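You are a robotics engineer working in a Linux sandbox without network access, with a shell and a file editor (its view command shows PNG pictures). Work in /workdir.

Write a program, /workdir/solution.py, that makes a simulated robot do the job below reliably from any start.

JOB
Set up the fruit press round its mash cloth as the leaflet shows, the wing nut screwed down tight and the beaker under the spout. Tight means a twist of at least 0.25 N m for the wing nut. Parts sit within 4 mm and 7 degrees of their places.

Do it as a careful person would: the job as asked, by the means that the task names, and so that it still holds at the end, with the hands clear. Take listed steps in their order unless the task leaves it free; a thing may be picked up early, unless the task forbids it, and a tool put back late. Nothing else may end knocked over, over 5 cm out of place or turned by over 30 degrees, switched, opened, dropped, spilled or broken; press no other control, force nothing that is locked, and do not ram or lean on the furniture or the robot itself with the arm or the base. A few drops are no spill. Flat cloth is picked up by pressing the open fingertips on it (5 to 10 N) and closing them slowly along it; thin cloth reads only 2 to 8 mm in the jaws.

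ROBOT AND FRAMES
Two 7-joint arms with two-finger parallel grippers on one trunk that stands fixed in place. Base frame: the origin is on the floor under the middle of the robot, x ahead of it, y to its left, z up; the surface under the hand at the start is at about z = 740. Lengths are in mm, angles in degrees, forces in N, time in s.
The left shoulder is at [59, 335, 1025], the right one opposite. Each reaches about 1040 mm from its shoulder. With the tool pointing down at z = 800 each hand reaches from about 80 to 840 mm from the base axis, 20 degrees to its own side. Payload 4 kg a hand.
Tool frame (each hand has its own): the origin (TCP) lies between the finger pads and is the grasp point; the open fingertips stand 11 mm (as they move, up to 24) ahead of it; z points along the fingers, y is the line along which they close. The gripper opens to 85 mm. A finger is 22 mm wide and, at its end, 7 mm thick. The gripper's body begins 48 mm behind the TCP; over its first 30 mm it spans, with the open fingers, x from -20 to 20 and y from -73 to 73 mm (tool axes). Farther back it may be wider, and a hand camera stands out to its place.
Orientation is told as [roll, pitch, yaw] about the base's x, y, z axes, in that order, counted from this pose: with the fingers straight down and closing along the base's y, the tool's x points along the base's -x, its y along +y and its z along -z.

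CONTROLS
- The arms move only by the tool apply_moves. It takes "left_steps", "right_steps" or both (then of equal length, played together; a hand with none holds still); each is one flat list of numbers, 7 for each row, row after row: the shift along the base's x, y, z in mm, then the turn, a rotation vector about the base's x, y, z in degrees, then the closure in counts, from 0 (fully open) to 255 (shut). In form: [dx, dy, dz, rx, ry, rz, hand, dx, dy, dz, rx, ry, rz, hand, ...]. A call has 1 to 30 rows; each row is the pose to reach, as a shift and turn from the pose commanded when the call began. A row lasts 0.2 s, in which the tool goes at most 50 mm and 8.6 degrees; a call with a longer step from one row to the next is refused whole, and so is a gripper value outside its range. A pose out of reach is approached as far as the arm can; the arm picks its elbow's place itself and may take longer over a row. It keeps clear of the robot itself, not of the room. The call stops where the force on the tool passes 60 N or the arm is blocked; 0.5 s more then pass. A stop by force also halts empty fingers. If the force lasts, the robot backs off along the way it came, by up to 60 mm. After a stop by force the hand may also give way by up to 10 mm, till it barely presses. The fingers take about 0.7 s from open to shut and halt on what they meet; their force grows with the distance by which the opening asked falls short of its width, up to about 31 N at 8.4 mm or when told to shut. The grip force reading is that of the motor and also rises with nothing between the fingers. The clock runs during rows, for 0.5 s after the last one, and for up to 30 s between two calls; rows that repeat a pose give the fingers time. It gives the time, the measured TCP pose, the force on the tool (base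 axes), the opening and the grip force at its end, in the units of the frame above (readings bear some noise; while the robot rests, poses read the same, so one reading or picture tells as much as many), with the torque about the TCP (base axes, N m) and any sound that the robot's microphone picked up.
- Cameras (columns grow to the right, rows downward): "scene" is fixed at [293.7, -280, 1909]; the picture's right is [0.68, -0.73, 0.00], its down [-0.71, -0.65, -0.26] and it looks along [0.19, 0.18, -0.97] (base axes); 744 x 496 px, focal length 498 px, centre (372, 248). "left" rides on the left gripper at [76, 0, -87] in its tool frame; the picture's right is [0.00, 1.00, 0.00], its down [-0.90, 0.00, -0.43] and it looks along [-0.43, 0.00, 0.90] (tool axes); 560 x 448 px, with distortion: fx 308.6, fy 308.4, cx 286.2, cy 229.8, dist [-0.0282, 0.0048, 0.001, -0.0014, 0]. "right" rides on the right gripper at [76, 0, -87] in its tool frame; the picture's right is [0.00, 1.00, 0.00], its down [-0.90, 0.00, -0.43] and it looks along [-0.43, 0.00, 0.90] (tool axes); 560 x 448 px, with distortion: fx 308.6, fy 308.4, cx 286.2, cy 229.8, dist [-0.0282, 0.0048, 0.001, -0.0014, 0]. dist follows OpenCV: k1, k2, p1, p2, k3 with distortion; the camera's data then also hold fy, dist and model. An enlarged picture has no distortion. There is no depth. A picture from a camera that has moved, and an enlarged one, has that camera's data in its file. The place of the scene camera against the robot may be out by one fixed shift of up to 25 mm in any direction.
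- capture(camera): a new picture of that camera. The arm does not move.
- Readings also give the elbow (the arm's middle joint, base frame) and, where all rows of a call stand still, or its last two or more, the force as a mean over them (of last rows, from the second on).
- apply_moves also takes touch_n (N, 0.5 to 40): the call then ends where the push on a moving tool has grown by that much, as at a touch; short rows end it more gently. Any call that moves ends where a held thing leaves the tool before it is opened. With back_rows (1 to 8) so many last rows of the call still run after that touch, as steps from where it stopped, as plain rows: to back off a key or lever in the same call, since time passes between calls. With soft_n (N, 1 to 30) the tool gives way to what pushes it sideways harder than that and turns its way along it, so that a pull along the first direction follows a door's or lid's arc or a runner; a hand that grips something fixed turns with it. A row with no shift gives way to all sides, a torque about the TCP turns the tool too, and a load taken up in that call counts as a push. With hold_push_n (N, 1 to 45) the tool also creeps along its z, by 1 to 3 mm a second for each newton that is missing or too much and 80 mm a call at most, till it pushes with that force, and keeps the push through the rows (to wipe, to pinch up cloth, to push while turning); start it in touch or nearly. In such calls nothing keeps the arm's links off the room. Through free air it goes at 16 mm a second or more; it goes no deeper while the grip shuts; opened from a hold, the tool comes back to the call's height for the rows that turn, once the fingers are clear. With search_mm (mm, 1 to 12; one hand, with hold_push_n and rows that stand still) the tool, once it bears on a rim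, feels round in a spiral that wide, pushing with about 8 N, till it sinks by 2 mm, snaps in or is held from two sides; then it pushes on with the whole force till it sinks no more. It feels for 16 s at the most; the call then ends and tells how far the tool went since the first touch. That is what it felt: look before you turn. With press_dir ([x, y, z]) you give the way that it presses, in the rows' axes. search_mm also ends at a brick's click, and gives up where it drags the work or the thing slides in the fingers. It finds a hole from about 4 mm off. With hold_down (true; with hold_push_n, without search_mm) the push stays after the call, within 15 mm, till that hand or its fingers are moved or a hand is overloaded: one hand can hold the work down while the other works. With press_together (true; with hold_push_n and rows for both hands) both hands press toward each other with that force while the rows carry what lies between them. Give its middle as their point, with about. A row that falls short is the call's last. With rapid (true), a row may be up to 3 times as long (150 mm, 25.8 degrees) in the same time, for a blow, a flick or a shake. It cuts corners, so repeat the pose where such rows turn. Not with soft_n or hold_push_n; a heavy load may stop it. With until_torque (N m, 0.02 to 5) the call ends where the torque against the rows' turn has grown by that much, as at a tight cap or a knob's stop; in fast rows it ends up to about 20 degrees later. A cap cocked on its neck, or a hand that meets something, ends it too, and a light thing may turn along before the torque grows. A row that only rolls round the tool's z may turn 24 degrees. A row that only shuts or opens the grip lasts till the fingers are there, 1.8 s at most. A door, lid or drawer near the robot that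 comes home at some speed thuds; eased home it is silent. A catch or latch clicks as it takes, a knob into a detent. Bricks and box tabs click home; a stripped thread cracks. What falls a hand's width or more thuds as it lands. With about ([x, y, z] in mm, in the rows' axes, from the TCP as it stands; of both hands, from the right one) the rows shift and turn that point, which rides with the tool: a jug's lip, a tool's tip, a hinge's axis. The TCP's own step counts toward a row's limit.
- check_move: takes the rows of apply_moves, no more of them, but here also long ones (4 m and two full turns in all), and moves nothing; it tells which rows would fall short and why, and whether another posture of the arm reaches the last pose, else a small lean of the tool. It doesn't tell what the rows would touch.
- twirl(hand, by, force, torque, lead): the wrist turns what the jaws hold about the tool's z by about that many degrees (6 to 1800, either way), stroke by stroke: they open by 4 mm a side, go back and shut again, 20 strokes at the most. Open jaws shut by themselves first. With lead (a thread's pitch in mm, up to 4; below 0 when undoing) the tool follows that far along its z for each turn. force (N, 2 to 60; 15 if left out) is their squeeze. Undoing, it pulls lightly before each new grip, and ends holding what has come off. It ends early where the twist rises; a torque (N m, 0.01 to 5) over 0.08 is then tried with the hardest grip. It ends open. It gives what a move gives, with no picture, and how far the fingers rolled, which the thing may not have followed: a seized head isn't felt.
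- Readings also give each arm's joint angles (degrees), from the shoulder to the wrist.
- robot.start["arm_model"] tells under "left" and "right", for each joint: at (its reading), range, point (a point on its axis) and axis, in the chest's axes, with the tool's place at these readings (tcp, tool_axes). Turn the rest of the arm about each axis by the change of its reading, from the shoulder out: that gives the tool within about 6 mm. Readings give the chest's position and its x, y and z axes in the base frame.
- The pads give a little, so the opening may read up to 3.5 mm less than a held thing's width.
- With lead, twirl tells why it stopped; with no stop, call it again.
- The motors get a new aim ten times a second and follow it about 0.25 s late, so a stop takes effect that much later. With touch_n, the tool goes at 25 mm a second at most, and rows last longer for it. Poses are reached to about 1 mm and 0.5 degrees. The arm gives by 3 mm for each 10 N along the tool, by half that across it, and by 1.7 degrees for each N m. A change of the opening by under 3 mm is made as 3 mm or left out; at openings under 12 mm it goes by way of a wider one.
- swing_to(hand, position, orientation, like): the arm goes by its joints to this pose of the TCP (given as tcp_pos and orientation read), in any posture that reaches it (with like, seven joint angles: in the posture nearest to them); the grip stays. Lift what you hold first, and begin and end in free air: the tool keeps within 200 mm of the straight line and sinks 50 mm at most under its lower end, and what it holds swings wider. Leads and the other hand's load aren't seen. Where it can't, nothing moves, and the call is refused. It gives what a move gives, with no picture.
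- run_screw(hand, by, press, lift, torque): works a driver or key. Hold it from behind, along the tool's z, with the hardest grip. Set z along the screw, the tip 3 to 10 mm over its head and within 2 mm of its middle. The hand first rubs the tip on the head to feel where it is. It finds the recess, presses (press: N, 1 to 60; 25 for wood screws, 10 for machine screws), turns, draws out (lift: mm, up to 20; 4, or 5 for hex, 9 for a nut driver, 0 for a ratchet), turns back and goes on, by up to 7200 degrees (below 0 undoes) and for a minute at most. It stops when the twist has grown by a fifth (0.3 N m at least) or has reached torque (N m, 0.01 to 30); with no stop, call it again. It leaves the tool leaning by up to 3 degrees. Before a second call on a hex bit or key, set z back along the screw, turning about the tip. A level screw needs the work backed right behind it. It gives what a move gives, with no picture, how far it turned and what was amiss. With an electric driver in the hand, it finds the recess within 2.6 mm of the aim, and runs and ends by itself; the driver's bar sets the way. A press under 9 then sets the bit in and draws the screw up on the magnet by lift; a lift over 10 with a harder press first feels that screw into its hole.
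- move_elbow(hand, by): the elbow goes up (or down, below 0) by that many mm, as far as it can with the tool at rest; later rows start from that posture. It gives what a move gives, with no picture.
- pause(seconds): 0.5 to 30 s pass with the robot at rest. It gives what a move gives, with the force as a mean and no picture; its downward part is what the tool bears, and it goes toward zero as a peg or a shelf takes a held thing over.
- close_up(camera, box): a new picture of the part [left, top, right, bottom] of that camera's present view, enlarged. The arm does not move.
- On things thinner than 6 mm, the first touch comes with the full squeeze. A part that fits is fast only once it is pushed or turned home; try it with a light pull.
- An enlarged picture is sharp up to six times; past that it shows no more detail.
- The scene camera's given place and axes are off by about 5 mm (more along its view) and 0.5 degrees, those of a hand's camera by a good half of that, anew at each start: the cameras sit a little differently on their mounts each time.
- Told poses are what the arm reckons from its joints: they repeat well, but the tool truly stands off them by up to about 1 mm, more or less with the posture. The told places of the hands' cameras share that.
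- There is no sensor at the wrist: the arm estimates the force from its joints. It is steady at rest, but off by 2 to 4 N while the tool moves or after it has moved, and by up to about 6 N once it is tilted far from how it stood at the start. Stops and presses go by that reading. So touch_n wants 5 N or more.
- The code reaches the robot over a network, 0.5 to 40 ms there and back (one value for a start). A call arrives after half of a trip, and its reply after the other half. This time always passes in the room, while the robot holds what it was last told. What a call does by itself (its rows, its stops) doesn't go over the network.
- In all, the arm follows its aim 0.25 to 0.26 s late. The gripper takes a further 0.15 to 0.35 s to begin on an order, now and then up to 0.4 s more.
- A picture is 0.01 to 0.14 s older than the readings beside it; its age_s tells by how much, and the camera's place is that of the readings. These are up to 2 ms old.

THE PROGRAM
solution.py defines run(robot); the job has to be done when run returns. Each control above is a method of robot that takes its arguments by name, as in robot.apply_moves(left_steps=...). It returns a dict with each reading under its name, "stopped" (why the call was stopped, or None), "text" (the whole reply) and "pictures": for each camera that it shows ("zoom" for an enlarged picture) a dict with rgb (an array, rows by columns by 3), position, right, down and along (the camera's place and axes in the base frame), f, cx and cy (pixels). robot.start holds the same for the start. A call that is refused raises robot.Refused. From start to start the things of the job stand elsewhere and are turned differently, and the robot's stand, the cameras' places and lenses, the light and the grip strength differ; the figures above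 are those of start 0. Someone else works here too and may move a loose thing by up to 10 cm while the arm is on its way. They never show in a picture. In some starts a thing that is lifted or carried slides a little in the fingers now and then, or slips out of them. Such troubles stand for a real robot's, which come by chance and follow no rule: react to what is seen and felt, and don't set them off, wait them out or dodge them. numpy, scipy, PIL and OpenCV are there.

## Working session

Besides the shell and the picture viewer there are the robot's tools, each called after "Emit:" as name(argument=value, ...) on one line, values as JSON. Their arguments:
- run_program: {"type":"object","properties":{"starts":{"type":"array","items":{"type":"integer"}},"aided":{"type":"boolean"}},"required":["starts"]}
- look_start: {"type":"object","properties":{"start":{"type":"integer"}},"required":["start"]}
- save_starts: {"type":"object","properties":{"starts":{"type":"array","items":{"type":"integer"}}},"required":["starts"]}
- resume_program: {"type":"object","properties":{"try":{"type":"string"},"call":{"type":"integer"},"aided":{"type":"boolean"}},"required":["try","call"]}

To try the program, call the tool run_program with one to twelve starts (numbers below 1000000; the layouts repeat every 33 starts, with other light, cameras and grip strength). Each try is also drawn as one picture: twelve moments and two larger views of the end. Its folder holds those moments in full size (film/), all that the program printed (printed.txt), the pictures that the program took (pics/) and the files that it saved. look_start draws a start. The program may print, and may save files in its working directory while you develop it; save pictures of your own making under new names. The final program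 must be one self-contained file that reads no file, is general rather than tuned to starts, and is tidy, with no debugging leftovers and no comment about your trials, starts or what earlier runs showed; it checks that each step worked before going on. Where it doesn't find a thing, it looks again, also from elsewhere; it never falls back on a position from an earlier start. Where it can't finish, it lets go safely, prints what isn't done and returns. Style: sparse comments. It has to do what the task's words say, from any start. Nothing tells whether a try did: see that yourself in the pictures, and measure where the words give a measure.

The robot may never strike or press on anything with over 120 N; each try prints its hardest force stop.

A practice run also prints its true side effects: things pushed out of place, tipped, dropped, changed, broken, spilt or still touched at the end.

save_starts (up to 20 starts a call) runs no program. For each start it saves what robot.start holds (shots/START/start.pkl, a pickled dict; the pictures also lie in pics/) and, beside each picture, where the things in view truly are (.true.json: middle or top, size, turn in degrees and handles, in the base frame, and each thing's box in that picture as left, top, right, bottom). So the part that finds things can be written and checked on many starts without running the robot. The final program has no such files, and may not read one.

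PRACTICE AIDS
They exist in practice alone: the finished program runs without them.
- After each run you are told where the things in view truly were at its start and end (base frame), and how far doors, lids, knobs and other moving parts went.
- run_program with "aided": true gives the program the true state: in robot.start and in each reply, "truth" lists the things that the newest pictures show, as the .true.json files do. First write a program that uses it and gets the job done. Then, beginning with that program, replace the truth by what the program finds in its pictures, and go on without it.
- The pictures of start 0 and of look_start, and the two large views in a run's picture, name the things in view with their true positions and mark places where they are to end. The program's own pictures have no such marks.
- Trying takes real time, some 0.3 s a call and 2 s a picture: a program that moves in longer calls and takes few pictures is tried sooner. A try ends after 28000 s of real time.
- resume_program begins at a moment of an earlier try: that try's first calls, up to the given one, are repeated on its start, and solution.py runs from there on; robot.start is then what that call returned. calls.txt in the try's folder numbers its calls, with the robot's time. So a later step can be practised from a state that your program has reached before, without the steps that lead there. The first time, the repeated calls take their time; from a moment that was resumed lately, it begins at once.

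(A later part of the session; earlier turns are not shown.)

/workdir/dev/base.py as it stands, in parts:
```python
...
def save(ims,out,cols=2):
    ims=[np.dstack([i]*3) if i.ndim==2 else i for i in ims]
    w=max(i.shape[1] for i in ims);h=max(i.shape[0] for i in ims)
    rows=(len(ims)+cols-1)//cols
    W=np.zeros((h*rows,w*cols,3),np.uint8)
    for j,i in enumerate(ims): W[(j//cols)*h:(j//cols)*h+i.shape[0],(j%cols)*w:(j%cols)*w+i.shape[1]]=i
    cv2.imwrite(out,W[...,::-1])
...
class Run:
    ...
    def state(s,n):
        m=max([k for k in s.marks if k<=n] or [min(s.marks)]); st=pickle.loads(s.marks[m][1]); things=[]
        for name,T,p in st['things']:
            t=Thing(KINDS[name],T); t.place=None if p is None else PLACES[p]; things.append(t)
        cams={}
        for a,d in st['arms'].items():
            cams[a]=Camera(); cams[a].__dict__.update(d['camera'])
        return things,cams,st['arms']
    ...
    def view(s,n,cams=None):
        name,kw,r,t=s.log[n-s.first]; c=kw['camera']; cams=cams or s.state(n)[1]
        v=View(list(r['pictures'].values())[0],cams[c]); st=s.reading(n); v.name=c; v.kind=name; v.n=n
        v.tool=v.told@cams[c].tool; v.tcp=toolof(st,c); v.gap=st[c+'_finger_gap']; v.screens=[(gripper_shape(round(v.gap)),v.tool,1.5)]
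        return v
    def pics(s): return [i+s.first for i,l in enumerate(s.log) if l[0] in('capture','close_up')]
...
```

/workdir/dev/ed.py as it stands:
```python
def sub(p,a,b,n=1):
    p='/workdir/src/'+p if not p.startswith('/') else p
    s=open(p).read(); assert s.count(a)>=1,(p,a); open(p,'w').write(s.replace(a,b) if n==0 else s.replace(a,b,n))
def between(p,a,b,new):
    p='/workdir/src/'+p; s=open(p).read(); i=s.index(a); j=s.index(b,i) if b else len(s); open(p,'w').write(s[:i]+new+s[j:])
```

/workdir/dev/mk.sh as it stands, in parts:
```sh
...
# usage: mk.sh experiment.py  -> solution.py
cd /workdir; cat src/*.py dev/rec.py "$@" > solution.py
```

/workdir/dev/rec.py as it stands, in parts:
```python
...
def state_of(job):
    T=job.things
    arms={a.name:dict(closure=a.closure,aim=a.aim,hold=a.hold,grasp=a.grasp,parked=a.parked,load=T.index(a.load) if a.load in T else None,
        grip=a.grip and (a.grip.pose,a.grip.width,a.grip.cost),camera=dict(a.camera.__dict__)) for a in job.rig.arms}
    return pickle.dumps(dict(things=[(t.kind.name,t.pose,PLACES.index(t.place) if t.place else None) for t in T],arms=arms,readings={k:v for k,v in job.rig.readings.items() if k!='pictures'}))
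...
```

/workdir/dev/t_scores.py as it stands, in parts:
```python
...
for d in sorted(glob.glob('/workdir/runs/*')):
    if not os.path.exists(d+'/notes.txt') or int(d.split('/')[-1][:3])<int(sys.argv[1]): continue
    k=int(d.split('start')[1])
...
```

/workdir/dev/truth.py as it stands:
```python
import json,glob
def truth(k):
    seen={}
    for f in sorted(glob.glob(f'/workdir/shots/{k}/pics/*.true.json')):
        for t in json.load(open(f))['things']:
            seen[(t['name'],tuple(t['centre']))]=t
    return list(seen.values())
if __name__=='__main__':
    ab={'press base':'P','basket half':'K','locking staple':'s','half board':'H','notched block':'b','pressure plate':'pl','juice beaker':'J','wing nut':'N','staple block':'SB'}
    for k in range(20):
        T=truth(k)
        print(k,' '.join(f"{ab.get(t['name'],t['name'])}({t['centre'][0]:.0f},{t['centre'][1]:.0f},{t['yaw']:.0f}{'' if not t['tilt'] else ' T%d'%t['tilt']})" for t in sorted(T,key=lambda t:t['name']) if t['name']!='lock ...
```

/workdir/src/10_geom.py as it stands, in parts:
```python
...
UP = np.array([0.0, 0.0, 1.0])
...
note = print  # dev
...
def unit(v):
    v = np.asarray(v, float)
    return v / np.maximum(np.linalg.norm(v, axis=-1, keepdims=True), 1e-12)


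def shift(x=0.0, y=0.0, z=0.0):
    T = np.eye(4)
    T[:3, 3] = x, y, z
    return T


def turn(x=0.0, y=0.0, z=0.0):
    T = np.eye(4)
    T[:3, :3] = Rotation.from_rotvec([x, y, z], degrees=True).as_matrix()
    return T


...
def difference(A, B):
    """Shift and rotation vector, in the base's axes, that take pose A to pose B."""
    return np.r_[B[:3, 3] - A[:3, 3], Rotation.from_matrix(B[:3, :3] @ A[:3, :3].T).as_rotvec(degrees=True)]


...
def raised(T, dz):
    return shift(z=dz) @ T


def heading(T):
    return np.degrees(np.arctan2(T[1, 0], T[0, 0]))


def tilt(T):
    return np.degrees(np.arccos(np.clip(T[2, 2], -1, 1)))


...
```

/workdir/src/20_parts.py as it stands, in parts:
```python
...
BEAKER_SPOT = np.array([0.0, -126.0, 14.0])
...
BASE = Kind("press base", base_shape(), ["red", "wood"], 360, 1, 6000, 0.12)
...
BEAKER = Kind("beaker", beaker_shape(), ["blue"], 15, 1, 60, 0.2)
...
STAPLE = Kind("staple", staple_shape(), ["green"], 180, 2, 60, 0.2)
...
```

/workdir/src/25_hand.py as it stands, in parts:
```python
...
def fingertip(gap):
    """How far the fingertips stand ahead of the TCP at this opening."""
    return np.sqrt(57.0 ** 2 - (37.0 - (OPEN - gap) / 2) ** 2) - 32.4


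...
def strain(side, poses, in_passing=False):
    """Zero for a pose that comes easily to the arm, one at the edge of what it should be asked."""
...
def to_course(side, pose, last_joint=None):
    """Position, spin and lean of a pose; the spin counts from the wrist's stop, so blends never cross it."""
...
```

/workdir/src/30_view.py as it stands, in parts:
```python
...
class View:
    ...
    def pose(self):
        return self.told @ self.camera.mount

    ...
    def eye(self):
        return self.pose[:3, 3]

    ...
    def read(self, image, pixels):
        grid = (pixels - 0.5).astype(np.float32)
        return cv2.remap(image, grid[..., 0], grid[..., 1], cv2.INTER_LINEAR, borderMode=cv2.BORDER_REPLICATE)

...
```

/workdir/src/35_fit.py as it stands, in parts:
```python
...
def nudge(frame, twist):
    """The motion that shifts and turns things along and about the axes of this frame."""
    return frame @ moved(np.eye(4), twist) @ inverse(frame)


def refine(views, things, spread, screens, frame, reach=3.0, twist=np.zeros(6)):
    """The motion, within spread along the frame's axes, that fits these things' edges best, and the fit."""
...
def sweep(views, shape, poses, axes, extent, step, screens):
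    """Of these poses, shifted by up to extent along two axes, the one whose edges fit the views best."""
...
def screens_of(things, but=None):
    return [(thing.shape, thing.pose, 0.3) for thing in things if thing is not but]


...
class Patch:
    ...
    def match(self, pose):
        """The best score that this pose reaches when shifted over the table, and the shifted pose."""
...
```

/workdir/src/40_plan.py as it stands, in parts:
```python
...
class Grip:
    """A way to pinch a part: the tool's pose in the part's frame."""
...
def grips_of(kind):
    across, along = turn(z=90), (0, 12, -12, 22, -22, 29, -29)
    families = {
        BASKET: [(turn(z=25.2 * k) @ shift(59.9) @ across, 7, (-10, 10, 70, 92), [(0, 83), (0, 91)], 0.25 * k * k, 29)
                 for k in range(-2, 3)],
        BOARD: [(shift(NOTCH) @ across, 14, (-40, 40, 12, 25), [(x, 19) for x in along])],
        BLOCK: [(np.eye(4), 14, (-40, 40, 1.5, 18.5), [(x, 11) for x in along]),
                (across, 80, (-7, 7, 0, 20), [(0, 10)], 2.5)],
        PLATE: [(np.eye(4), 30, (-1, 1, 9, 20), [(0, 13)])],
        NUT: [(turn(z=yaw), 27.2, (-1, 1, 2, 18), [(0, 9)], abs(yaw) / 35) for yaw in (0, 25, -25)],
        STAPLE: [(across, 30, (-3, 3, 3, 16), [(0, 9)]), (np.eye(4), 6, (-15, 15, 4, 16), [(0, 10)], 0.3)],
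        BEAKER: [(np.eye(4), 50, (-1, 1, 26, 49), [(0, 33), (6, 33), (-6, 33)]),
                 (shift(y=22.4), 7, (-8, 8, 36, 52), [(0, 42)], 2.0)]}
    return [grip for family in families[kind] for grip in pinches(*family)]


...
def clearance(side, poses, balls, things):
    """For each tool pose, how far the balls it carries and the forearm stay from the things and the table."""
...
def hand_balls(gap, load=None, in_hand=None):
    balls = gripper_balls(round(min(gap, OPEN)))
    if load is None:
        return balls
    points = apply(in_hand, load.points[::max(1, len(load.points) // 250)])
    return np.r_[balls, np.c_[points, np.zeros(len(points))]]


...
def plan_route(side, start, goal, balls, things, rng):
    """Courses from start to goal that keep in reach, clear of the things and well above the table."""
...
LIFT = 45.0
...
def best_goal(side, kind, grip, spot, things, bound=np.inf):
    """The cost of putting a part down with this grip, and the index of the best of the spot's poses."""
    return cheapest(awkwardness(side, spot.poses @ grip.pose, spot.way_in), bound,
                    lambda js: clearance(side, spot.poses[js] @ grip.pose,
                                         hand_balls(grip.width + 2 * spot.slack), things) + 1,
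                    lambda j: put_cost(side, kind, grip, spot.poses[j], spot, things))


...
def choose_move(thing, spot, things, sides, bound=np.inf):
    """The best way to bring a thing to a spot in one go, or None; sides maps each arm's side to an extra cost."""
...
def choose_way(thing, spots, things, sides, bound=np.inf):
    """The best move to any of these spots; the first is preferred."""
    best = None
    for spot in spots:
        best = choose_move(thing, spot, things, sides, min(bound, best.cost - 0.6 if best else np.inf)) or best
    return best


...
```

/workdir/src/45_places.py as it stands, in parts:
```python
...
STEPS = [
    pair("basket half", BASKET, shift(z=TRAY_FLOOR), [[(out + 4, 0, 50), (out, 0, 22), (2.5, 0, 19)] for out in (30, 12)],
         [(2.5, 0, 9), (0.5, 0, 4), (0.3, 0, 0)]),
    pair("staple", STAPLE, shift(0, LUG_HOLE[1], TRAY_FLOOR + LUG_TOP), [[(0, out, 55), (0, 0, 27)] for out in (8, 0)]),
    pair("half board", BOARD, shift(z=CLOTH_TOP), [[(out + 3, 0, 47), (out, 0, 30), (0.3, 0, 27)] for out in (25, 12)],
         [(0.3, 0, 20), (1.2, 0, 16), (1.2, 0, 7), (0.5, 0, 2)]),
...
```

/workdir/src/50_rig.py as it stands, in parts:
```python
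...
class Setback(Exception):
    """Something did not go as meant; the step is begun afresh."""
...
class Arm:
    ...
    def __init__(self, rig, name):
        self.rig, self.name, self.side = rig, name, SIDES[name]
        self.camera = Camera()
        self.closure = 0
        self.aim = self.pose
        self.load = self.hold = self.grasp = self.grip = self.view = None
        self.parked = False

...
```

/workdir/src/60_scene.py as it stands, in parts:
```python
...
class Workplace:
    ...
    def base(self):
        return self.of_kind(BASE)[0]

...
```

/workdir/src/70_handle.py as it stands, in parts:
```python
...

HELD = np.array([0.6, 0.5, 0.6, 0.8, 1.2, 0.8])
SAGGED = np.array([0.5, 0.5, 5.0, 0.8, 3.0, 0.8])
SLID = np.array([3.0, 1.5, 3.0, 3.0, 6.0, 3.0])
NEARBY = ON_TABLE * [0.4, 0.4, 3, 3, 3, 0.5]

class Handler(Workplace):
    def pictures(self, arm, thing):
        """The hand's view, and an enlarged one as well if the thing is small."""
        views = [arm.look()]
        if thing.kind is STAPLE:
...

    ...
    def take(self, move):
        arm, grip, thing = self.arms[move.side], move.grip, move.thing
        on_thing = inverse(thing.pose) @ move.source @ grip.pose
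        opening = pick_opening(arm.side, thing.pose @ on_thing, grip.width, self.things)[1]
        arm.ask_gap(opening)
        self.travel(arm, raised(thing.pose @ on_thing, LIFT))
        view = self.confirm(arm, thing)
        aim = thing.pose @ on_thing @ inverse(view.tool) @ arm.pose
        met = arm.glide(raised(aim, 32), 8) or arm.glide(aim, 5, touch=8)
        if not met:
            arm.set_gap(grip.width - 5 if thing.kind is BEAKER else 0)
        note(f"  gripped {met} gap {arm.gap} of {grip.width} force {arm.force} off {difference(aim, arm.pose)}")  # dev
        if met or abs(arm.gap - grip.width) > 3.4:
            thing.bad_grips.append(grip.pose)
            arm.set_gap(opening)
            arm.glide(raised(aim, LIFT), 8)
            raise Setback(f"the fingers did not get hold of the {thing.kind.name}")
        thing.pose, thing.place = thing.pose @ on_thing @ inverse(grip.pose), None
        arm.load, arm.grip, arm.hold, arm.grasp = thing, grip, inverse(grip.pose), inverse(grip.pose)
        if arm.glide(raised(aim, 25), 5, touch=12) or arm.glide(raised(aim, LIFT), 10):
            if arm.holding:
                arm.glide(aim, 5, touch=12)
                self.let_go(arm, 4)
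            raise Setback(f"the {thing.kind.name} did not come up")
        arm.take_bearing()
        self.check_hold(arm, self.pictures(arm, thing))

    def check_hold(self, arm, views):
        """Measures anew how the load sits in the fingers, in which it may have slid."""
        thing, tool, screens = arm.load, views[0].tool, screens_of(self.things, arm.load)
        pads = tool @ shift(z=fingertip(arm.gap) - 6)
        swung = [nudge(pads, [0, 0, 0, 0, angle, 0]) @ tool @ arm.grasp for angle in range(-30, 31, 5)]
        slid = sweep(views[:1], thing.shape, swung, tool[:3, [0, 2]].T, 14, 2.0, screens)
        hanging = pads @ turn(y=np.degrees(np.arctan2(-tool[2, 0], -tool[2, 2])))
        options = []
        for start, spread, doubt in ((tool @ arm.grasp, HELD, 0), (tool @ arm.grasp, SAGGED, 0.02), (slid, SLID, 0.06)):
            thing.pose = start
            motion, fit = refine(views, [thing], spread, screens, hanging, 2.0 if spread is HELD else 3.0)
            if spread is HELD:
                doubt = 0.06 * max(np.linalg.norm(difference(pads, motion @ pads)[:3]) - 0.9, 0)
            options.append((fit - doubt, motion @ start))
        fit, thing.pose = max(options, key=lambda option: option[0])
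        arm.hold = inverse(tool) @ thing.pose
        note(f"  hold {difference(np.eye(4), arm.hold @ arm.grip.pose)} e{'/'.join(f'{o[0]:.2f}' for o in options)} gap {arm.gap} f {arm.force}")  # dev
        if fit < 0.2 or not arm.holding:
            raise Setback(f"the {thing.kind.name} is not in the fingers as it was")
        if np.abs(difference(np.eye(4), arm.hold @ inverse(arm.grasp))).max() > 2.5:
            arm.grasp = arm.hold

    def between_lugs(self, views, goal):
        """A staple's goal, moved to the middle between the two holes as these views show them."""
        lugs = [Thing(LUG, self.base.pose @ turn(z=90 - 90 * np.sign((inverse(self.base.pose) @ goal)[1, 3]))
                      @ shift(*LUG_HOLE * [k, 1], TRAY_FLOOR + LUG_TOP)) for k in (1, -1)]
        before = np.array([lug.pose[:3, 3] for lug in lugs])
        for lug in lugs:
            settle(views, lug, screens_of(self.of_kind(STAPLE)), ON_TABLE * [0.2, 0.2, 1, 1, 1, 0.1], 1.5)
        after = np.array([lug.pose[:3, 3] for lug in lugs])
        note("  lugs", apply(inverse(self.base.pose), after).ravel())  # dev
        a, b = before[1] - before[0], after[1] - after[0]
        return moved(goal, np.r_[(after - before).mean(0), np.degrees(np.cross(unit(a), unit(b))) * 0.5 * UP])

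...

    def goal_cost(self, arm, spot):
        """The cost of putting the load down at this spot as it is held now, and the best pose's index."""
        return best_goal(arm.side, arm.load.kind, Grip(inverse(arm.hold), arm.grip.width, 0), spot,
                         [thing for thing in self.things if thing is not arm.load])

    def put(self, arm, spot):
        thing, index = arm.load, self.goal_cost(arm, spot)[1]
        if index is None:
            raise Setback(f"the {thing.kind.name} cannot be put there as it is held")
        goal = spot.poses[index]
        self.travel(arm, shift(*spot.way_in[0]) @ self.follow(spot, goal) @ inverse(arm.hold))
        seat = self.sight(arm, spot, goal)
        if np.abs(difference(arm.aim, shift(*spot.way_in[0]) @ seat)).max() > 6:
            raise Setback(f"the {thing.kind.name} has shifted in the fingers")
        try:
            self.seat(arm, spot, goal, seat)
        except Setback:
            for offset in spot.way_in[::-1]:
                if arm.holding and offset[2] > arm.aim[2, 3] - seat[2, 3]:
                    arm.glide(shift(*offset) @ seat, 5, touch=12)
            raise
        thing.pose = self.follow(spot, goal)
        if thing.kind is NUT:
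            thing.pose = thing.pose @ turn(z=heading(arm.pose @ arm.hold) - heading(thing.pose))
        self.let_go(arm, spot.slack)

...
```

View /tmp/a.png

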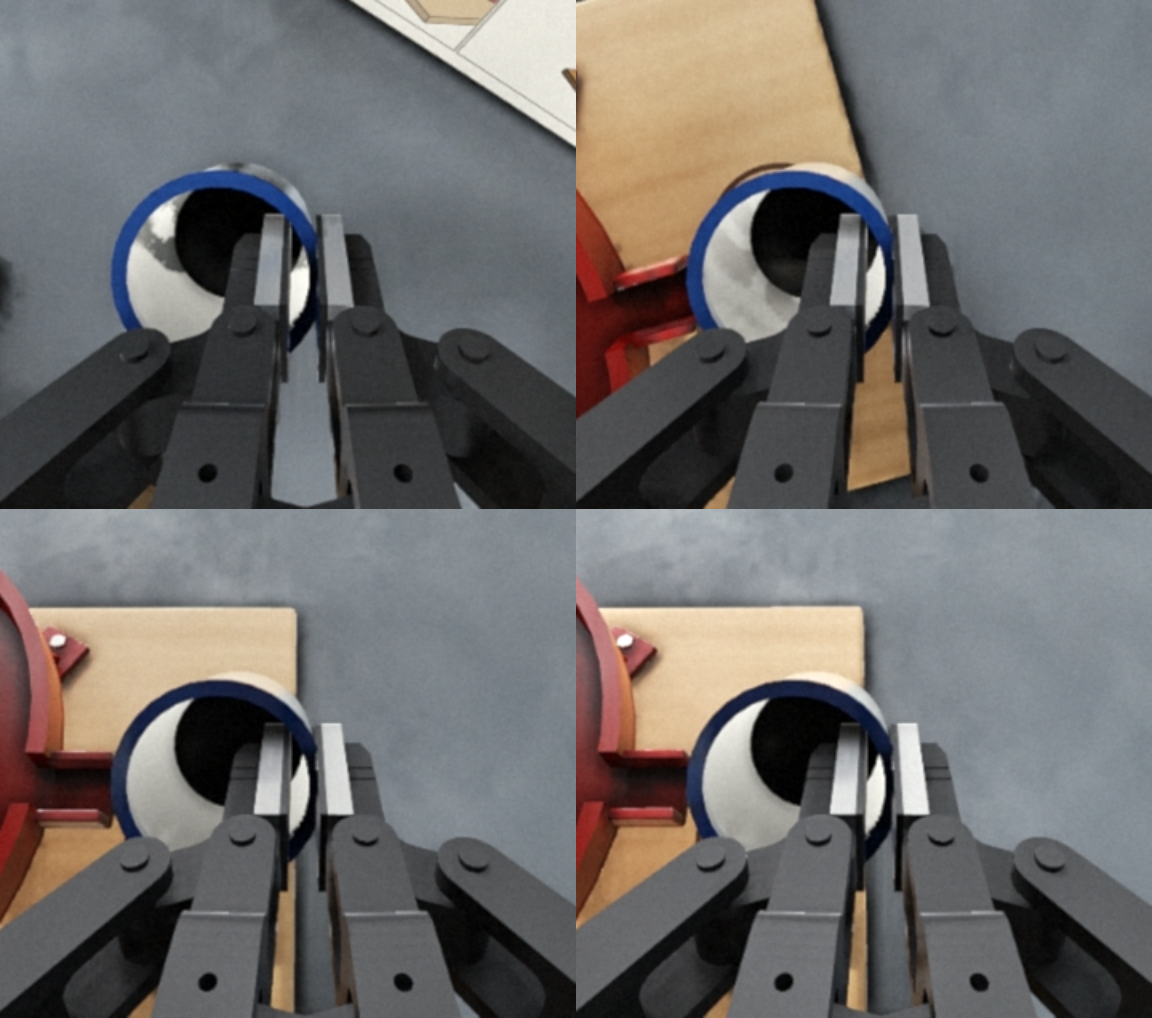

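```bash
cd /workdir; cat > /tmp/t1.py <<'E'
exec(open('/workdir/dev/base.py').read())
R=Run('023_start1')
print([n for n in R.pics() if 70<n<100 or 160<n<182])
ims=[cv2.resize(R.view(n).rgb[190:330,200:380],None,fx=2.4,fy=2.4,interpolation=cv2.INTER_CUBIC) for n in (80,83,86,169,172,175)]
save(ims,'/tmp/a.png',3)
E
python /tmp/t1.py
```

```text
[73, 74, 80, 81, 83, 84, 86, 87, 96, 98, 162, 163, 169, 170, 172, 173, 175, 176, 180, 181]
```

View /tmp/a.png

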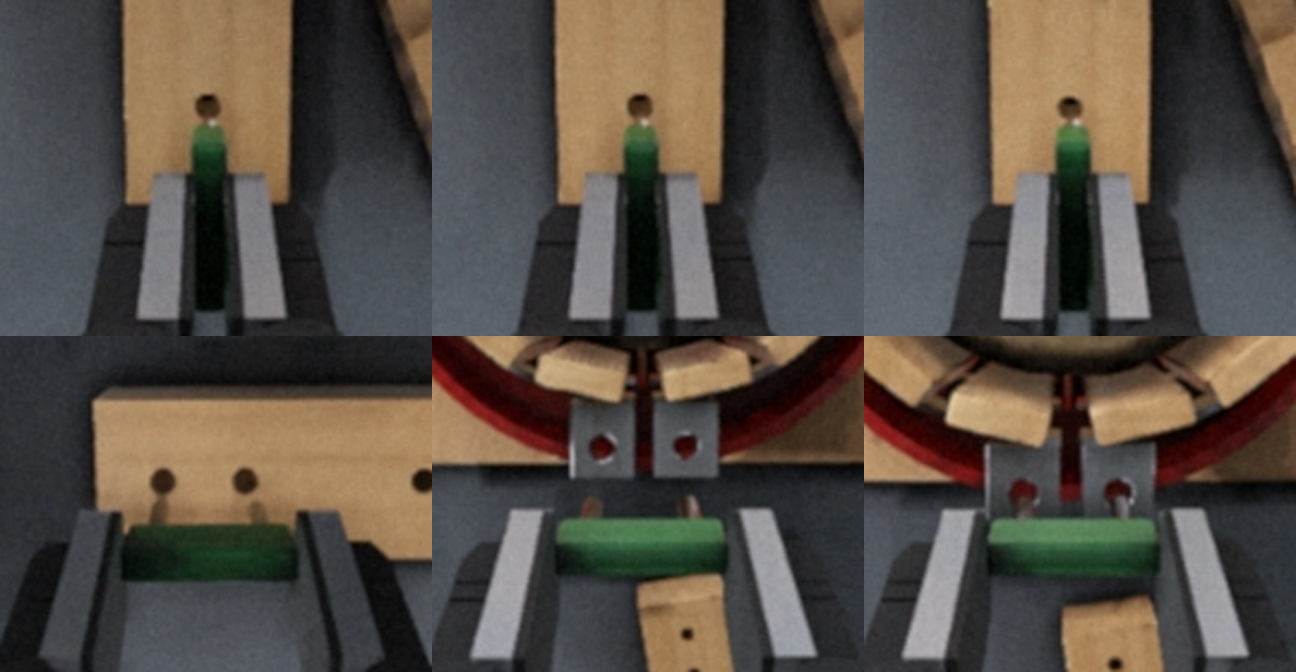

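```bash
cd /workdir; cat dev/ed.py; python - <<'E'
exec(open('/workdir/dev/ed.py').read())
f='src/70_handle.py'
sub(f,'''HELD = np.array([0.6, 0.5, 0.6, 0.8, 1.2, 0.8])
SAGGED = np.array([0.5, 0.5, 5.0, 0.8, 3.0, 0.8])
SLID = np.array([3.0, 1.5, 3.0, 3.0, 6.0, 3.0])
''','''GRIPPED = np.array([0.7, 0.6, 0.5, 0.8, 1.0, 0.8])
STILL = np.array([0.12, 0.12, 0.12, 0.2, 0.2, 0.2])
SAGGED = np.array([0.4, 0.4, 5.0, 0.8, 2.0, 0.8])
SLID = np.array([2.0, 1.0, 3.0, 2.0, 5.0, 2.0])
''')
between(f,"    def check_hold(self, arm, views):","    def between_lugs(",'''    def fit_hold(self, arm, views, hold, spread, reach):
        """How well the load fits the views when it may differ so much from this hold, and the hold found."""
        thing, tool = arm.load, views[0].tool
        hanging = tool @ shift(z=fingertip(arm.gap) - 6) @ turn(y=np.degrees(np.arctan2(-tool[2, 0], -tool[2, 2])))
        thing.pose = tool @ hold
        motion, fit = refine(views, [thing], spread, screens_of(self.things, thing), hanging, reach)
        return fit, inverse(tool) @ motion @ thing.pose

    def check_hold(self, arm, views):
        """Measures anew how the load sits in the fingers, in which it may have slid down or swung."""
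        thing, tool = arm.load, views[0].tool
        pads = tool @ shift(z=fingertip(arm.gap) - 6)
        swung = [nudge(pads, [0, 0, 0, 0, angle, 0]) @ tool @ arm.hold for angle in range(-25, 26, 5)]
        down = unit(tool[2, 1] * tool[:3, 1] - UP)
        slid = sweep(views, thing.shape, [shift(*5 * down) @ pose for pose in swung],
                     np.array([down, 0.4 * np.cross(down, tool[:3, 1])]), 10, 1.25, screens_of(self.things, thing))
        guesses = (arm.hold, STILL, 0.6), (arm.hold, SAGGED, 3.0), (inverse(tool) @ slid, SLID, 2.0)
        options = [self.fit_hold(arm, views, *guess) for guess in guesses]
        fit, arm.hold = options[np.argmax([fit - doubt for (fit, _), doubt in zip(options, (0, 0.06, 0.18))])]
        thing.pose = tool @ arm.hold
        note(f"  hold {difference(np.eye(4), arm.hold @ arm.grip.pose)} e{'/'.join(f'{o[0]:.2f}' for o in options)} gap {arm.gap} f {arm.force}")  # dev
        if fit < 0.2 or not arm.holding:
            raise Setback(f"the {thing.kind.name} is not in the fingers as it was")

''')
sub(f,'''        arm.load, arm.grip, arm.hold, arm.grasp = thing, grip, inverse(grip.pose), inverse(grip.pose)
''','''        arm.load, arm.grip, arm.hold = thing, grip, inverse(grip.pose)
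        fit, arm.hold = self.fit_hold(arm, self.pictures(arm, thing), arm.hold, GRIPPED, 2.5)
        note(f"  grasp {difference(np.eye(4), arm.hold @ arm.grip.pose)} e{fit:.2f}")  # dev
''')
sub('src/50_rig.py',"self.load = self.hold = self.grasp = self.grip = self.view = None","self.load = self.hold = self.grip = self.view = None")
sub('dev/rec.py',"grasp=a.grasp,","")
E
sed -n '/def check_hold/,/def between_lugs/p' src/70_handle.py | head -30
```

```text
def sub(p,a,b,n=1):
    p='/workdir/src/'+p if not p.startswith('/') else p
    s=open(p).read(); assert s.count(a)>=1,(p,a); open(p,'w').write(s.replace(a,b) if n==0 else s.replace(a,b,n))
def between(p,a,b,new):
    p='/workdir/src/'+p; s=open(p).read(); i=s.index(a); j=s.index(b,i) if b else len(s); open(p,'w').write(s[:i]+new+s[j:])
    def check_hold(self, arm, views):
        """Measures anew how the load sits in the fingers, in which it may have slid."""
        thing, tool, screens = arm.load, views[0].tool, screens_of(self.things, arm.load)
        pads = tool @ shift(z=fingertip(arm.gap) - 6)
        swung = [nudge(pads, [0, 0, 0, 0, angle, 0]) @ tool @ arm.grasp for angle in range(-30, 31, 5)]
        slid = sweep(views[:1], thing.shape, swung, tool[:3, [0, 2]].T, 14, 2.0, screens)
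        hanging = pads @ turn(y=np.degrees(np.arctan2(-tool[2, 0], -tool[2, 2])))
        options = []
        for start, spread, doubt in ((tool @ arm.grasp, HELD, 0), (tool @ arm.grasp, SAGGED, 0.02), (slid, SLID, 0.06)):
            thing.pose = start
            motion, fit = refine(views, [thing], spread, screens, hanging, 2.0 if spread is HELD else 3.0)
            if spread is HELD:
                doubt = 0.06 * max(np.linalg.norm(difference(pads, motion @ pads)[:3]) - 0.9, 0)
            options.append((fit - doubt, motion @ start))
        fit, thing.pose = max(options, key=lambda option: option[0])
        arm.hold = inverse(tool) @ thing.pose
        note(f"  hold {difference(np.eye(4), arm.hold @ arm.grip.pose)} e{'/'.join(f'{o[0]:.2f}' for o in options)} gap {arm.gap} f {arm.force}")  # dev
        if fit < 0.2 or not arm.holding:
            raise Setback(f"the {thing.kind.name} is not in the fingers as it was")
        if np.abs(difference(np.eye(4), arm.hold @ inverse(arm.grasp))).max() > 2.5:
            arm.grasp = arm.hold

    def between_lugs(self, views, goal):Traceback (most recent call last):
  File "<stdin>", line 3, in <module>
  File "<string>", line 3, in sub
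FileNotFoundError: [Errno 2] No such file or directory: '/workdir/src/src/70_handle.py'
```

```bash
cd /workdir; python - <<'E'
exec(open('/workdir/dev/ed.py').read())
f='70_handle.py'
sub(f,'''HELD = np.array([0.6, 0.5, 0.6, 0.8, 1.2, 0.8])
SAGGED = np.array([0.5, 0.5, 5.0, 0.8, 3.0, 0.8])
SLID = np.array([3.0, 1.5, 3.0, 3.0, 6.0, 3.0])
''','''GRIPPED = np.array([0.7, 0.6, 0.5, 0.8, 1.0, 0.8])
STILL = np.array([0.12, 0.12, 0.12, 0.2, 0.2, 0.2])
SAGGED = np.array([0.4, 0.4, 5.0, 0.8, 2.0, 0.8])
SLID = np.array([2.0, 1.0, 3.0, 2.0, 5.0, 2.0])
''')
between(f,"    def check_hold(self, arm, views):","    def between_lugs(",'''    def fit_hold(self, arm, views, hold, spread, reach):
        """How well the load fits the views when it may differ so much from this hold, and the hold found."""
        thing, tool = arm.load, views[0].tool
        hanging = tool @ shift(z=fingertip(arm.gap) - 6) @ turn(y=np.degrees(np.arctan2(-tool[2, 0], -tool[2, 2])))
        thing.pose = tool @ hold
        motion, fit = refine(views, [thing], spread, screens_of(self.things, thing), hanging, reach)
        return fit, inverse(tool) @ motion @ thing.pose

    def check_hold(self, arm, views):
        """Measures anew how the load sits in the fingers, in which it may have slid down or swung."""
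        thing, tool = arm.load, views[0].tool
        pads = tool @ shift(z=fingertip(arm.gap) - 6)
        down = unit(tool[2, 1] * tool[:3, 1] - UP)
        swung = [shift(*5 * down) @ nudge(pads, [0, 0, 0, 0, angle, 0]) @ tool @ arm.hold for angle in range(-25, 26, 5)]
        slid = sweep(views, thing.shape, swung, np.array([down, 0.4 * np.cross(down, tool[:3, 1])]), 10, 1.25,
                     screens_of(self.things, thing))
        guesses = (arm.hold, STILL, 0.6), (arm.hold, SAGGED, 3.0), (inverse(tool) @ slid, SLID, 2.0)
        options = [self.fit_hold(arm, views, *guess) for guess in guesses]
        fit, arm.hold = options[np.argmax([fit - doubt for (fit, _), doubt in zip(options, (0, 0.06, 0.18))])]
        thing.pose = tool @ arm.hold
        note(f"  hold {difference(np.eye(4), arm.hold @ arm.grip.pose)} e{'/'.join(f'{o[0]:.2f}' for o in options)} gap {arm.gap} f {arm.force}")  # dev
        if fit < 0.2 or not arm.holding:
            raise Setback(f"the {thing.kind.name} is not in the fingers as it was")

''')
sub(f,'''        arm.load, arm.grip, arm.hold, arm.grasp = thing, grip, inverse(grip.pose), inverse(grip.pose)
''','''        arm.load, arm.grip = thing, grip
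        fit, arm.hold = self.fit_hold(arm, self.pictures_held(arm), inverse(grip.pose), GRIPPED, 2.5)
        note(f"  grasp {difference(np.eye(4), arm.hold @ arm.grip.pose)} e{fit:.2f}")  # dev
''')
sub(f,"        fit, arm.hold = self.fit_hold(arm, self.pictures_held(arm), inverse(grip.pose), GRIPPED, 2.5)\n","        fit, arm.hold = self.fit_hold(arm, self.pictures(arm, thing), arm.hold, GRIPPED, 2.5)\n")
sub(f,"        arm.load, arm.grip = thing, grip\n","        arm.load, arm.grip, arm.hold = thing, grip, inverse(grip.pose)\n")
sub('50_rig.py',"self.load = self.hold = self.grasp = self.grip = self.view = None","self.load = self.hold = self.grip = self.view = None")
sub('/workdir/dev/rec.py',"grasp=a.grasp,","")
sub('40_plan.py',"(-15, 15, 4, 16), [(0, 10)], 0.3)]","(-15, 15, 4, 16), [(0, 10)], 0.8)]")
sub('40_plan.py',"(shift(y=22.4), 7, (-8, 8, 36, 52), [(0, 42)], 2.0)]","(shift(y=22.4), 7, (-8, 8, 36, 52), [(0, 42)], 2.0, 29)]")
E
cat > /tmp/t2.py <<'E'
exec(open('/workdir/dev/base.py').read())
import re,types
# replay hold checks: first hold picture of each move is the reference
class A: pass
def replay(run):
    R=Run(run); notes=open(R.dir+'/notes.txt').read().splitlines()
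    H=Handler.__new__(Handler); out=[]
    marks=sorted(R.marks)
    cur=None
    for l in notes:
        m=re.match(r'\[(\d+)\] (.*)',l)
        if not m: continue
        n,t=int(m[1]),m[2]
        if t.startswith('==='): cur=dict(name=t[4:40],first=True,n0=n)
        if t.startswith('  hold') and cur:
            # find a 'lower' mark in this move for grip+load
            nx=[k for k in marks if k>cur['n0']]
            if not nx or R.marks[nx[0]][0]!='lower': continue
            things,cams,arms=R.state(nx[0])
            side=[a for a in arms if arms[a]['load'] is not None]
            if not side or n>nx[0]+3: continue
            d=arms[side[0]]; thing=things[d['load']]
            views=[R.view(k,cams) for k in ((n-1,n) if thing.kind is STAPLE else (n,))]
            if cur['first']:
                arm=A(); arm.load=thing; arm.grip=Grip(*d['grip']); arm.hold=inverse(arm.grip.pose); arm.holding=True; arm.force=''
            arm.gap=views[0].gap; H.things=things
            if cur['first']:
                fit,arm.hold=H.fit_hold(arm,views,arm.hold,GRIPPED,2.5); cur['first']=False
                print(cur['name'],difference(np.eye(4),arm.hold@arm.grip.pose),round(fit,2))
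            else:
                h0=arm.hold; buf=[]
                globals()['note']=lambda *a: buf.append(a[0])
                H.check_hold(arm,views)
                es=[float(x) for x in re.search(r' e([\d./]+)',buf[0])[1].split('/')]
                if es[1]-es[0]>0.03 or es[2]-es[0]>0.08: print('    ',n,buf[0][:70])
for r in sys.argv[1:]: print('#',r); replay(r)
E
time python /tmp/t2.py 023_start1 023_start16 020_start0 2>&1 | cut -c1-110
```

```text
# 023_start1
basket half left cost 0.8 width 7 le [ 0.53  0.37  0.1   0.64 -0.66  0.27] 0.77
     47   hold [ 1.18  0.41 -1.57  0.49 -1.07  0.3 ] e0.47/0.65/0.39 gap 7.7 f
basket half left cost 2.8 width 7 le [-0.07 -0.46 -0.05 -0.8  -0.03  0.49] 0.69
     66   hold [ 0.84 -0.66 -0.97 -0.92 -0.43  0.31] e0.00/0.00/0.64 gap 7.7 f
staple right cost 2.0 width 30 lean  [ 0.45  0.01  0.16 -0.08 -0.24  0.04] 0.66
     173   hold [-0.43 -0.    2.85 -0.02  0.54  0.11] e0.42/0.70/0.70 gap 30.1 
# 023_start16
basket half left cost 0.7 width 7 le [ 0.43 -1.    0.17  0.21 -0.14 -1.29] 0.63
     45   hold [ 0.44 -0.99  0.17  0.15 -0.1  -1.21] e0.53/0.58/0.59 gap 8.4 f
     48   hold [ 0.43 -1.    0.15  0.09 -0.09 -1.14] e0.58/0.62/0.69 gap 8.1 f
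basket half left cost 1.1 width 7 le [ 0.16 -1.09  0.16 -0.96 -0.04  1.35] 0.82
     64   hold [ 0.16 -1.15  0.17 -1.01 -0.08  1.38] e0.79/0.83/0.85 gap 8.4 f
     67   hold [ 0.17 -1.2   0.18 -1.05 -0.15  1.39] e0.72/0.75/0.75 gap 8.4 f
staple right cost 0.8 width 30 lean  [-0.18  0.24 -0.04  0.05 -0.01 -0.09] 0.61
     88   hold [-2.32  0.88  2.06  0.9   4.63 -1.1 ] e0.00/0.00/0.69 gap 29.9 
staple right cost 2.1 width 30 lean  [ 0.07  0.32 -0.04 -0.05 -0.49 -0.33] 0.69
     109   hold [-3.71  0.26  1.04 -0.07  5.79 -0.64] e0.00/0.00/0.84 gap 29.9 
half board right cost 2.0 width 14 l [ 0.38  0.38 -0.18  0.1  -0.06 -0.05] 0.84
     124   hold [ 0.53  0.45 -0.97  0.35  0.12 -0.02] e0.76/0.82/0.83 gap 13.9 
detour half board left cost 1.0 widt [-0.6  -1.18  0.45  0.12  0.14  0.02] 0.77
     142   hold [-0.6  -1.21  0.48  0.13  0.14 -0.01] e0.78/0.82/0.82 gap 13.9 
     144   hold [-0.64 -1.25  0.19  0.04  0.08  0.08] e0.72/0.87/0.00 gap 13.9 
half board right cost 1.7 width 14 l [ 0.44  0.31 -0.18 -0.17 -0.07  0.11] 0.81
     158   hold [ 0.69  0.37 -1.01 -0.22 -0.03 -0.07] e0.76/0.83/0.84 gap 13.9 
lower block right cost 0.8 width 14  [-0.16  0.29 -0.12 -0.01  0.28  0.21] 0.89
lower block left cost 2.0 width 14 l [-0.02 -0.93 -0.04  0.06  0.31 -0.36] 0.75
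     194   hold [-0.15 -1.09  0.18 -0.11  0.4  -0.19] e0.82/0.95/0.95 gap 13.9 
lower block left cost 1.7 width 14 l [ 0.31 -0.96  0.24 -0.13  0.29 -0.09] 0.69
     244   hold [ 0.34 -1.    0.26 -0.13  0.3  -0.12] e0.62/0.66/0.64 gap 13.9 
     246   hold [ 0.35 -1.03  0.27 -0.14  0.3  -0.11] e0.70/0.75/0.77 gap 13.9 
     248   hold [ 0.37 -1.07  0.29 -0.12  0.29 -0.16] e0.71/0.77/0.79 gap 13.9 
upper block right cost 1.2 width 14  [ 0.27  0.3   0.01  0.   -0.07  0.07] 0.79
     263   hold [ 0.27  0.31 -0.01  0.   -0.06  0.08] e0.72/0.76/0.76 gap 13.9 
     265   hold [-3.35  0.54  9.56  0.29 13.9  -0.19] e0.00/0.00/0.63 gap 13.9 
upper block right cost 1.3 width 14  [ 0.29  0.33 -0.17  0.03 -0.09  0.04] 0.8
pressure plate right cost 0.4 width  [ 0.38  0.17  0.15 -0.3  -0.39 -0.05] 0.7
Traceback (most recent call last):
  File "/tmp/t2.py", line 36, in <module>
    for r in sys.argv[1:]: print('#',r); replay(r)
                                         ~~~~~~^^^
  File "/tmp/t2.py", line 33, in replay
    H.check_hold(arm,views)
    ~~~~~~~~~~~~^^^^^^^^^^^
  File "/workdir/src/70_handle.py", line 88, in check_hold
    raise Setback(f"the {thing.kind.name} is not in the fingers as it was")
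Setback: the pressure plate is not in the fingers as it was
real	0m10.791s
user	0m11.706s
sys	0m0.457s
```

```bash
cd /workdir; sed -i 's/arm.gap=views\[0\].gap; H.things=things/arm.gap=views[0].gap; H.things=things; arm.load=thing/' /tmp/t2.py; sed -i 's/                print(cur\[.name.\],/                fit<0.55 and print(cur["name"],/; s/print(.    .,n,buf/print(cur["name"][:22],n,buf/' /tmp/t2.py; cp /tmp/t2.py dev/t_hold.py; time python /tmp/t2.py 023_start1 023_start16 020_start0 023_start11 023_start4 023_start9 2>&1 | cut -c1-110
```

```text
# 023_start1
staple right cost 2.0  173   hold [-0.21 -0.    2.83 -0.02  0.04  0.09] e0.45/0.70/0.71 gap 30.1 
# 023_start16
basket half left cost  45   hold [ 0.44 -0.99  0.17  0.15 -0.1  -1.21] e0.53/0.58/0.57 gap 8.4 f
basket half left cost  64   hold [ 0.16 -1.15  0.17 -1.01 -0.07  1.38] e0.80/0.84/0.85 gap 8.4 f
basket half left cost  67   hold [ 0.16 -1.2   0.18 -1.05 -0.13  1.39] e0.73/0.76/0.77 gap 8.4 f
half board right cost  124   hold [ 0.55  0.46 -1.    0.34  0.07 -0.04] e0.75/0.81/0.82 gap 13.9 
detour half board left 142   hold [-0.6  -1.21  0.48  0.13  0.14 -0.01] e0.78/0.82/0.82 gap 13.9 
detour half board left 144   hold [-0.59 -1.23  0.5   0.15  0.13 -0.04] e0.76/0.79/0.79 gap 13.9 
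half board right cost  158   hold [ 0.69  0.37 -1.01 -0.22 -0.04 -0.06] e0.75/0.81/0.82 gap 13.9 
lower block left cost  194   hold [-0.03 -0.98 -0.05  0.03  0.33 -0.32] e0.66/0.70/0.74 gap 13.9 
lower block left cost  244   hold [ 0.34 -1.    0.26 -0.13  0.3  -0.12] e0.62/0.66/0.64 gap 13.9 
lower block left cost  246   hold [ 0.35 -1.03  0.27 -0.15  0.31 -0.1 ] e0.71/0.74/0.77 gap 13.9 
lower block left cost  248   hold [ 0.37 -1.06  0.28 -0.16  0.3  -0.1 ] e0.72/0.75/0.77 gap 13.9 
upper block right cost 263   hold [ 0.27  0.31 -0.01  0.   -0.06  0.08] e0.72/0.76/0.76 gap 13.9 
upper block right cost 265   hold [ 0.43  0.36 -0.92  0.03  0.24  0.  ] e0.75/0.82/0.82 gap 13.9 
# 020_start0
staple right cost 1.0  83   hold [-0.48 -0.05  3.24  0.13 -0.51 -0.02] e0.35/0.71/0.72 gap 30.0 
half board right cost  180   hold [ 1.47  0.01  0.58  0.29 -3.2  -0.09] e0.52/0.81/0.83 gap 14.0 
lower block left cost  216   hold [ 0.06  0.06 -0.1   0.01  0.33 -0.04] e0.68/0.72/0.71 gap 14.0 
lower block left cost  218   hold [ 0.09  0.06 -0.11  0.01  0.33 -0.03] e0.76/0.79/0.79 gap 14.0 
pressure plate right c 307   hold [-0.37 -0.11  0.49 -0.2  -0.31 -0.03] e0.75/0.81/0.81 gap 28.5 
pressure plate right c 309   hold [-0.59 -0.21  1.13 -0.33 -0.61 -0.06] e0.72/0.80/0.80 gap 28.5 
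wing nut right cost 0. 324   hold [ 0.84 -0.09  0.44 -0.04  0.16 -0.12] e0.62/0.65/0.66 gap 26.5 
wing nut right cost 0. 326   hold [ 0.88 -0.08  0.47 -0.02  0.17 -0.13] e0.63/0.67/0.69 gap 26.5 
# 023_start11
half board left cost 1 139   hold [ 0.07 -0.02  0.17  0.15 -0.62 -0.11] e0.76/0.79/0.79 gap 13.9 
upper block right cost 207   hold [-0.39 -0.26 -0.02 -0.03 -0.06 -0.11] e0.74/0.77/0.77 gap 13.9 
pressure plate right c 225   hold [-0.21 -0.18  0.06  0.05 -0.14  0.  ] e0.71/0.77/0.77 gap 30.0 
pressure plate right c 227   hold [-0.25 -0.25  0.74  0.05 -0.69  0.01] e0.72/0.79/0.80 gap 30.0 
wing nut right cost 0. 242   hold [ 0.01 -0.35  0.17 -0.14  0.31  0.61] e0.62/0.67/0.67 gap 26.7 
wing nut right cost 0. 244   hold [ 0.02 -0.33  0.19 -0.14  0.33  0.64] e0.63/0.67/0.68 gap 26.7 
# 023_start4
half board left cost 1 161   hold [ 0.14 -0.29 -0.03 -0.21 -0.1  -0.06] e0.75/0.79/0.80 gap 14.0 
half board left cost 1 164   hold [ 0.15 -0.32 -0.04 -0.22 -0.08 -0.07] e0.77/0.80/0.81 gap 14.0 
half board left cost 2 179   hold [-0.03 -0.18  0.17  0.33 -0.49 -0.03] e0.75/0.78/0.79 gap 14.0 
lower block left cost  213   hold [ 0.23 -0.29  0.02 -0.03  0.04 -0.02] e0.71/0.75/0.75 gap 14.0 
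# 023_start9
half board right cost  143   hold [-0.03  0.21 -0.02  0.1  -0.26 -0.01] e0.71/0.75/0.75 gap 14.0 
half board right cost  146   hold [-0.02  0.2  -0.03  0.12 -0.21 -0.04] e0.73/0.77/0.77 gap 14.0 
lower block left cost  180   hold [-0.22  0.26 -0.18 -0.05 -0.17  0.21] e0.72/0.75/0.72 gap 14.0 
real	0m45.163s
user	0m44.134s
sys	0m1.754s
```

```bash
cd /workdir; python - <<'E'
exec(open('/workdir/dev/ed.py').read())
f='70_handle.py'
sub(f,"(0, 0.06, 0.18)","(0, 0.1, 0.2)")
between(f,"    def goal_cost(","    def put(",'''    def goal_cost(self, arm, spot):
        """The cost of putting the load down at this spot as it is held now, and the best pose's index."""
        others = [thing for thing in self.things if thing is not arm.load]
        best = best_goal(arm.side, arm.load.kind, Grip(inverse(arm.hold), arm.grip.width, 0), spot, others)
        if best[1] is None and np.abs(difference(np.eye(4), arm.hold @ arm.grip.pose)).max() < 4:
            return best_goal(arm.side, arm.load.kind, arm.grip, spot, others)
        return best

''')
E
cat > /tmp/t3.py <<'E'
exec(open('/workdir/dev/base.py').read())
R=Run('023_start11')
print({k:v[0] for k,v in R.marks.items() if k>470})
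for n in (476,542):
    things,cams,arms=R.state(n)
    base=[t for t in things if t.kind is BASE][0]; b=[t for t in things if t.kind is BEAKER][0]
    print('base',base.pose[:3,3],heading(base.pose),'beaker',b.pose[:3,3],'goal',(base.pose@shift(*BEAKER_SPOT))[:3,3])
    spots=STEPS[-1][0].spots(base.pose)
    for sp in spots:
        for side in (1,-1):
            m=choose_move(b,sp,things,{side:0})
            print(sp.way_in[0],side,m and (round(m.cost,2),m.grip.width,round(180-tilt(m.source@m.grip.pose))))
    m=choose_way(b,spots,things,{1:0,-1:0})
    others=[t for t in things if t is not b]
    j=best_goal(m.side,BEAKER,m.grip,m.spot,others)[1]
    A=raised(m.source@m.grip.pose,LIFT); B=shift(*m.spot.way_in[0])@m.spot.poses[j]@m.grip.pose
    balls=hand_balls(m.grip.width,b.shape,inverse(m.grip.pose))
    a,c=to_course(m.side,A),to_course(m.side,B)
    print(a,c,clearance(m.side,[A,B],balls,others),strain(m.side,np.array([A,B]),True))
    print(plan_route(m.side,a,c,balls,others,np.random.default_rng(0)))
E
python /tmp/t3.py
```

```text
{476: 'step', 502: 'recover', 510: 'lower', 542: 'step', 557: 'lower'}
base [557.55   0.41 739.67] 90.83768844554955 beaker [ 804.03 -194.22  740.43] goal [683.54   2.27 753.67]
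[19.   0.3 32. ] 1 None
[19.   0.3 32. ] -1 (np.float64(3.14), 7, 24)
[ 3.47 36.08 31.98] 1 None
[ 3.47 36.08 31.98] -1 (np.float64(3.63), 7, 24)
[  4.53 -35.92  32.02] 1 None
[  4.53 -35.92  32.02] -1 (np.float64(3.09), 7, 24)
[ 793.5  -214.83  845.3   158.6     0.     24.  ] [722.83  -8.52 845.55 229.97   0.01  23.96] [20.   7.6] [0.   0.15]
[[ 793.5  -214.83  845.3   158.6     0.     24.  ]
 [ 793.5  -214.83 1000.    158.6     0.     24.  ]
 [ 722.83   -8.52  845.55  229.97    0.01   23.96]]
base [557.48   0.85 739.66] 90.81872838021859 beaker [499.59 184.22 740.16] goal [683.46   2.66 753.67]
[19.   0.3 32. ] 1 (np.float64(2.62), 7, 8)
[19.   0.3 32. ] -1 (np.float64(2.72), 7, 8)
[ 3.48 36.08 31.97] 1 (np.float64(2.29), 7, 8)
[ 3.48 36.08 31.97] -1 (np.float64(3.63), 7, 24)
[  4.51 -35.91  32.03] 1 (np.float64(3.48), 7, 24)
[  4.51 -35.91  32.03] -1 (np.float64(2.32), 7, 8)
[479.19 174.7  846.53 309.57   0.     8.  ] [711.39  23.67 847.02 176.01   0.04   8.03] [20.   7.5] [0.  0.4]
[[479.19 174.7  846.53 309.57   0.     8.  ]
 [469.66 191.36 913.57 309.57   0.     8.  ]
 [656.76 100.93 941.36 239.12   0.02   7.83]
 [714.65  37.16 913.57 176.01   0.04   8.03]
 [711.39  23.67 847.02 176.01   0.04   8.03]]
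```

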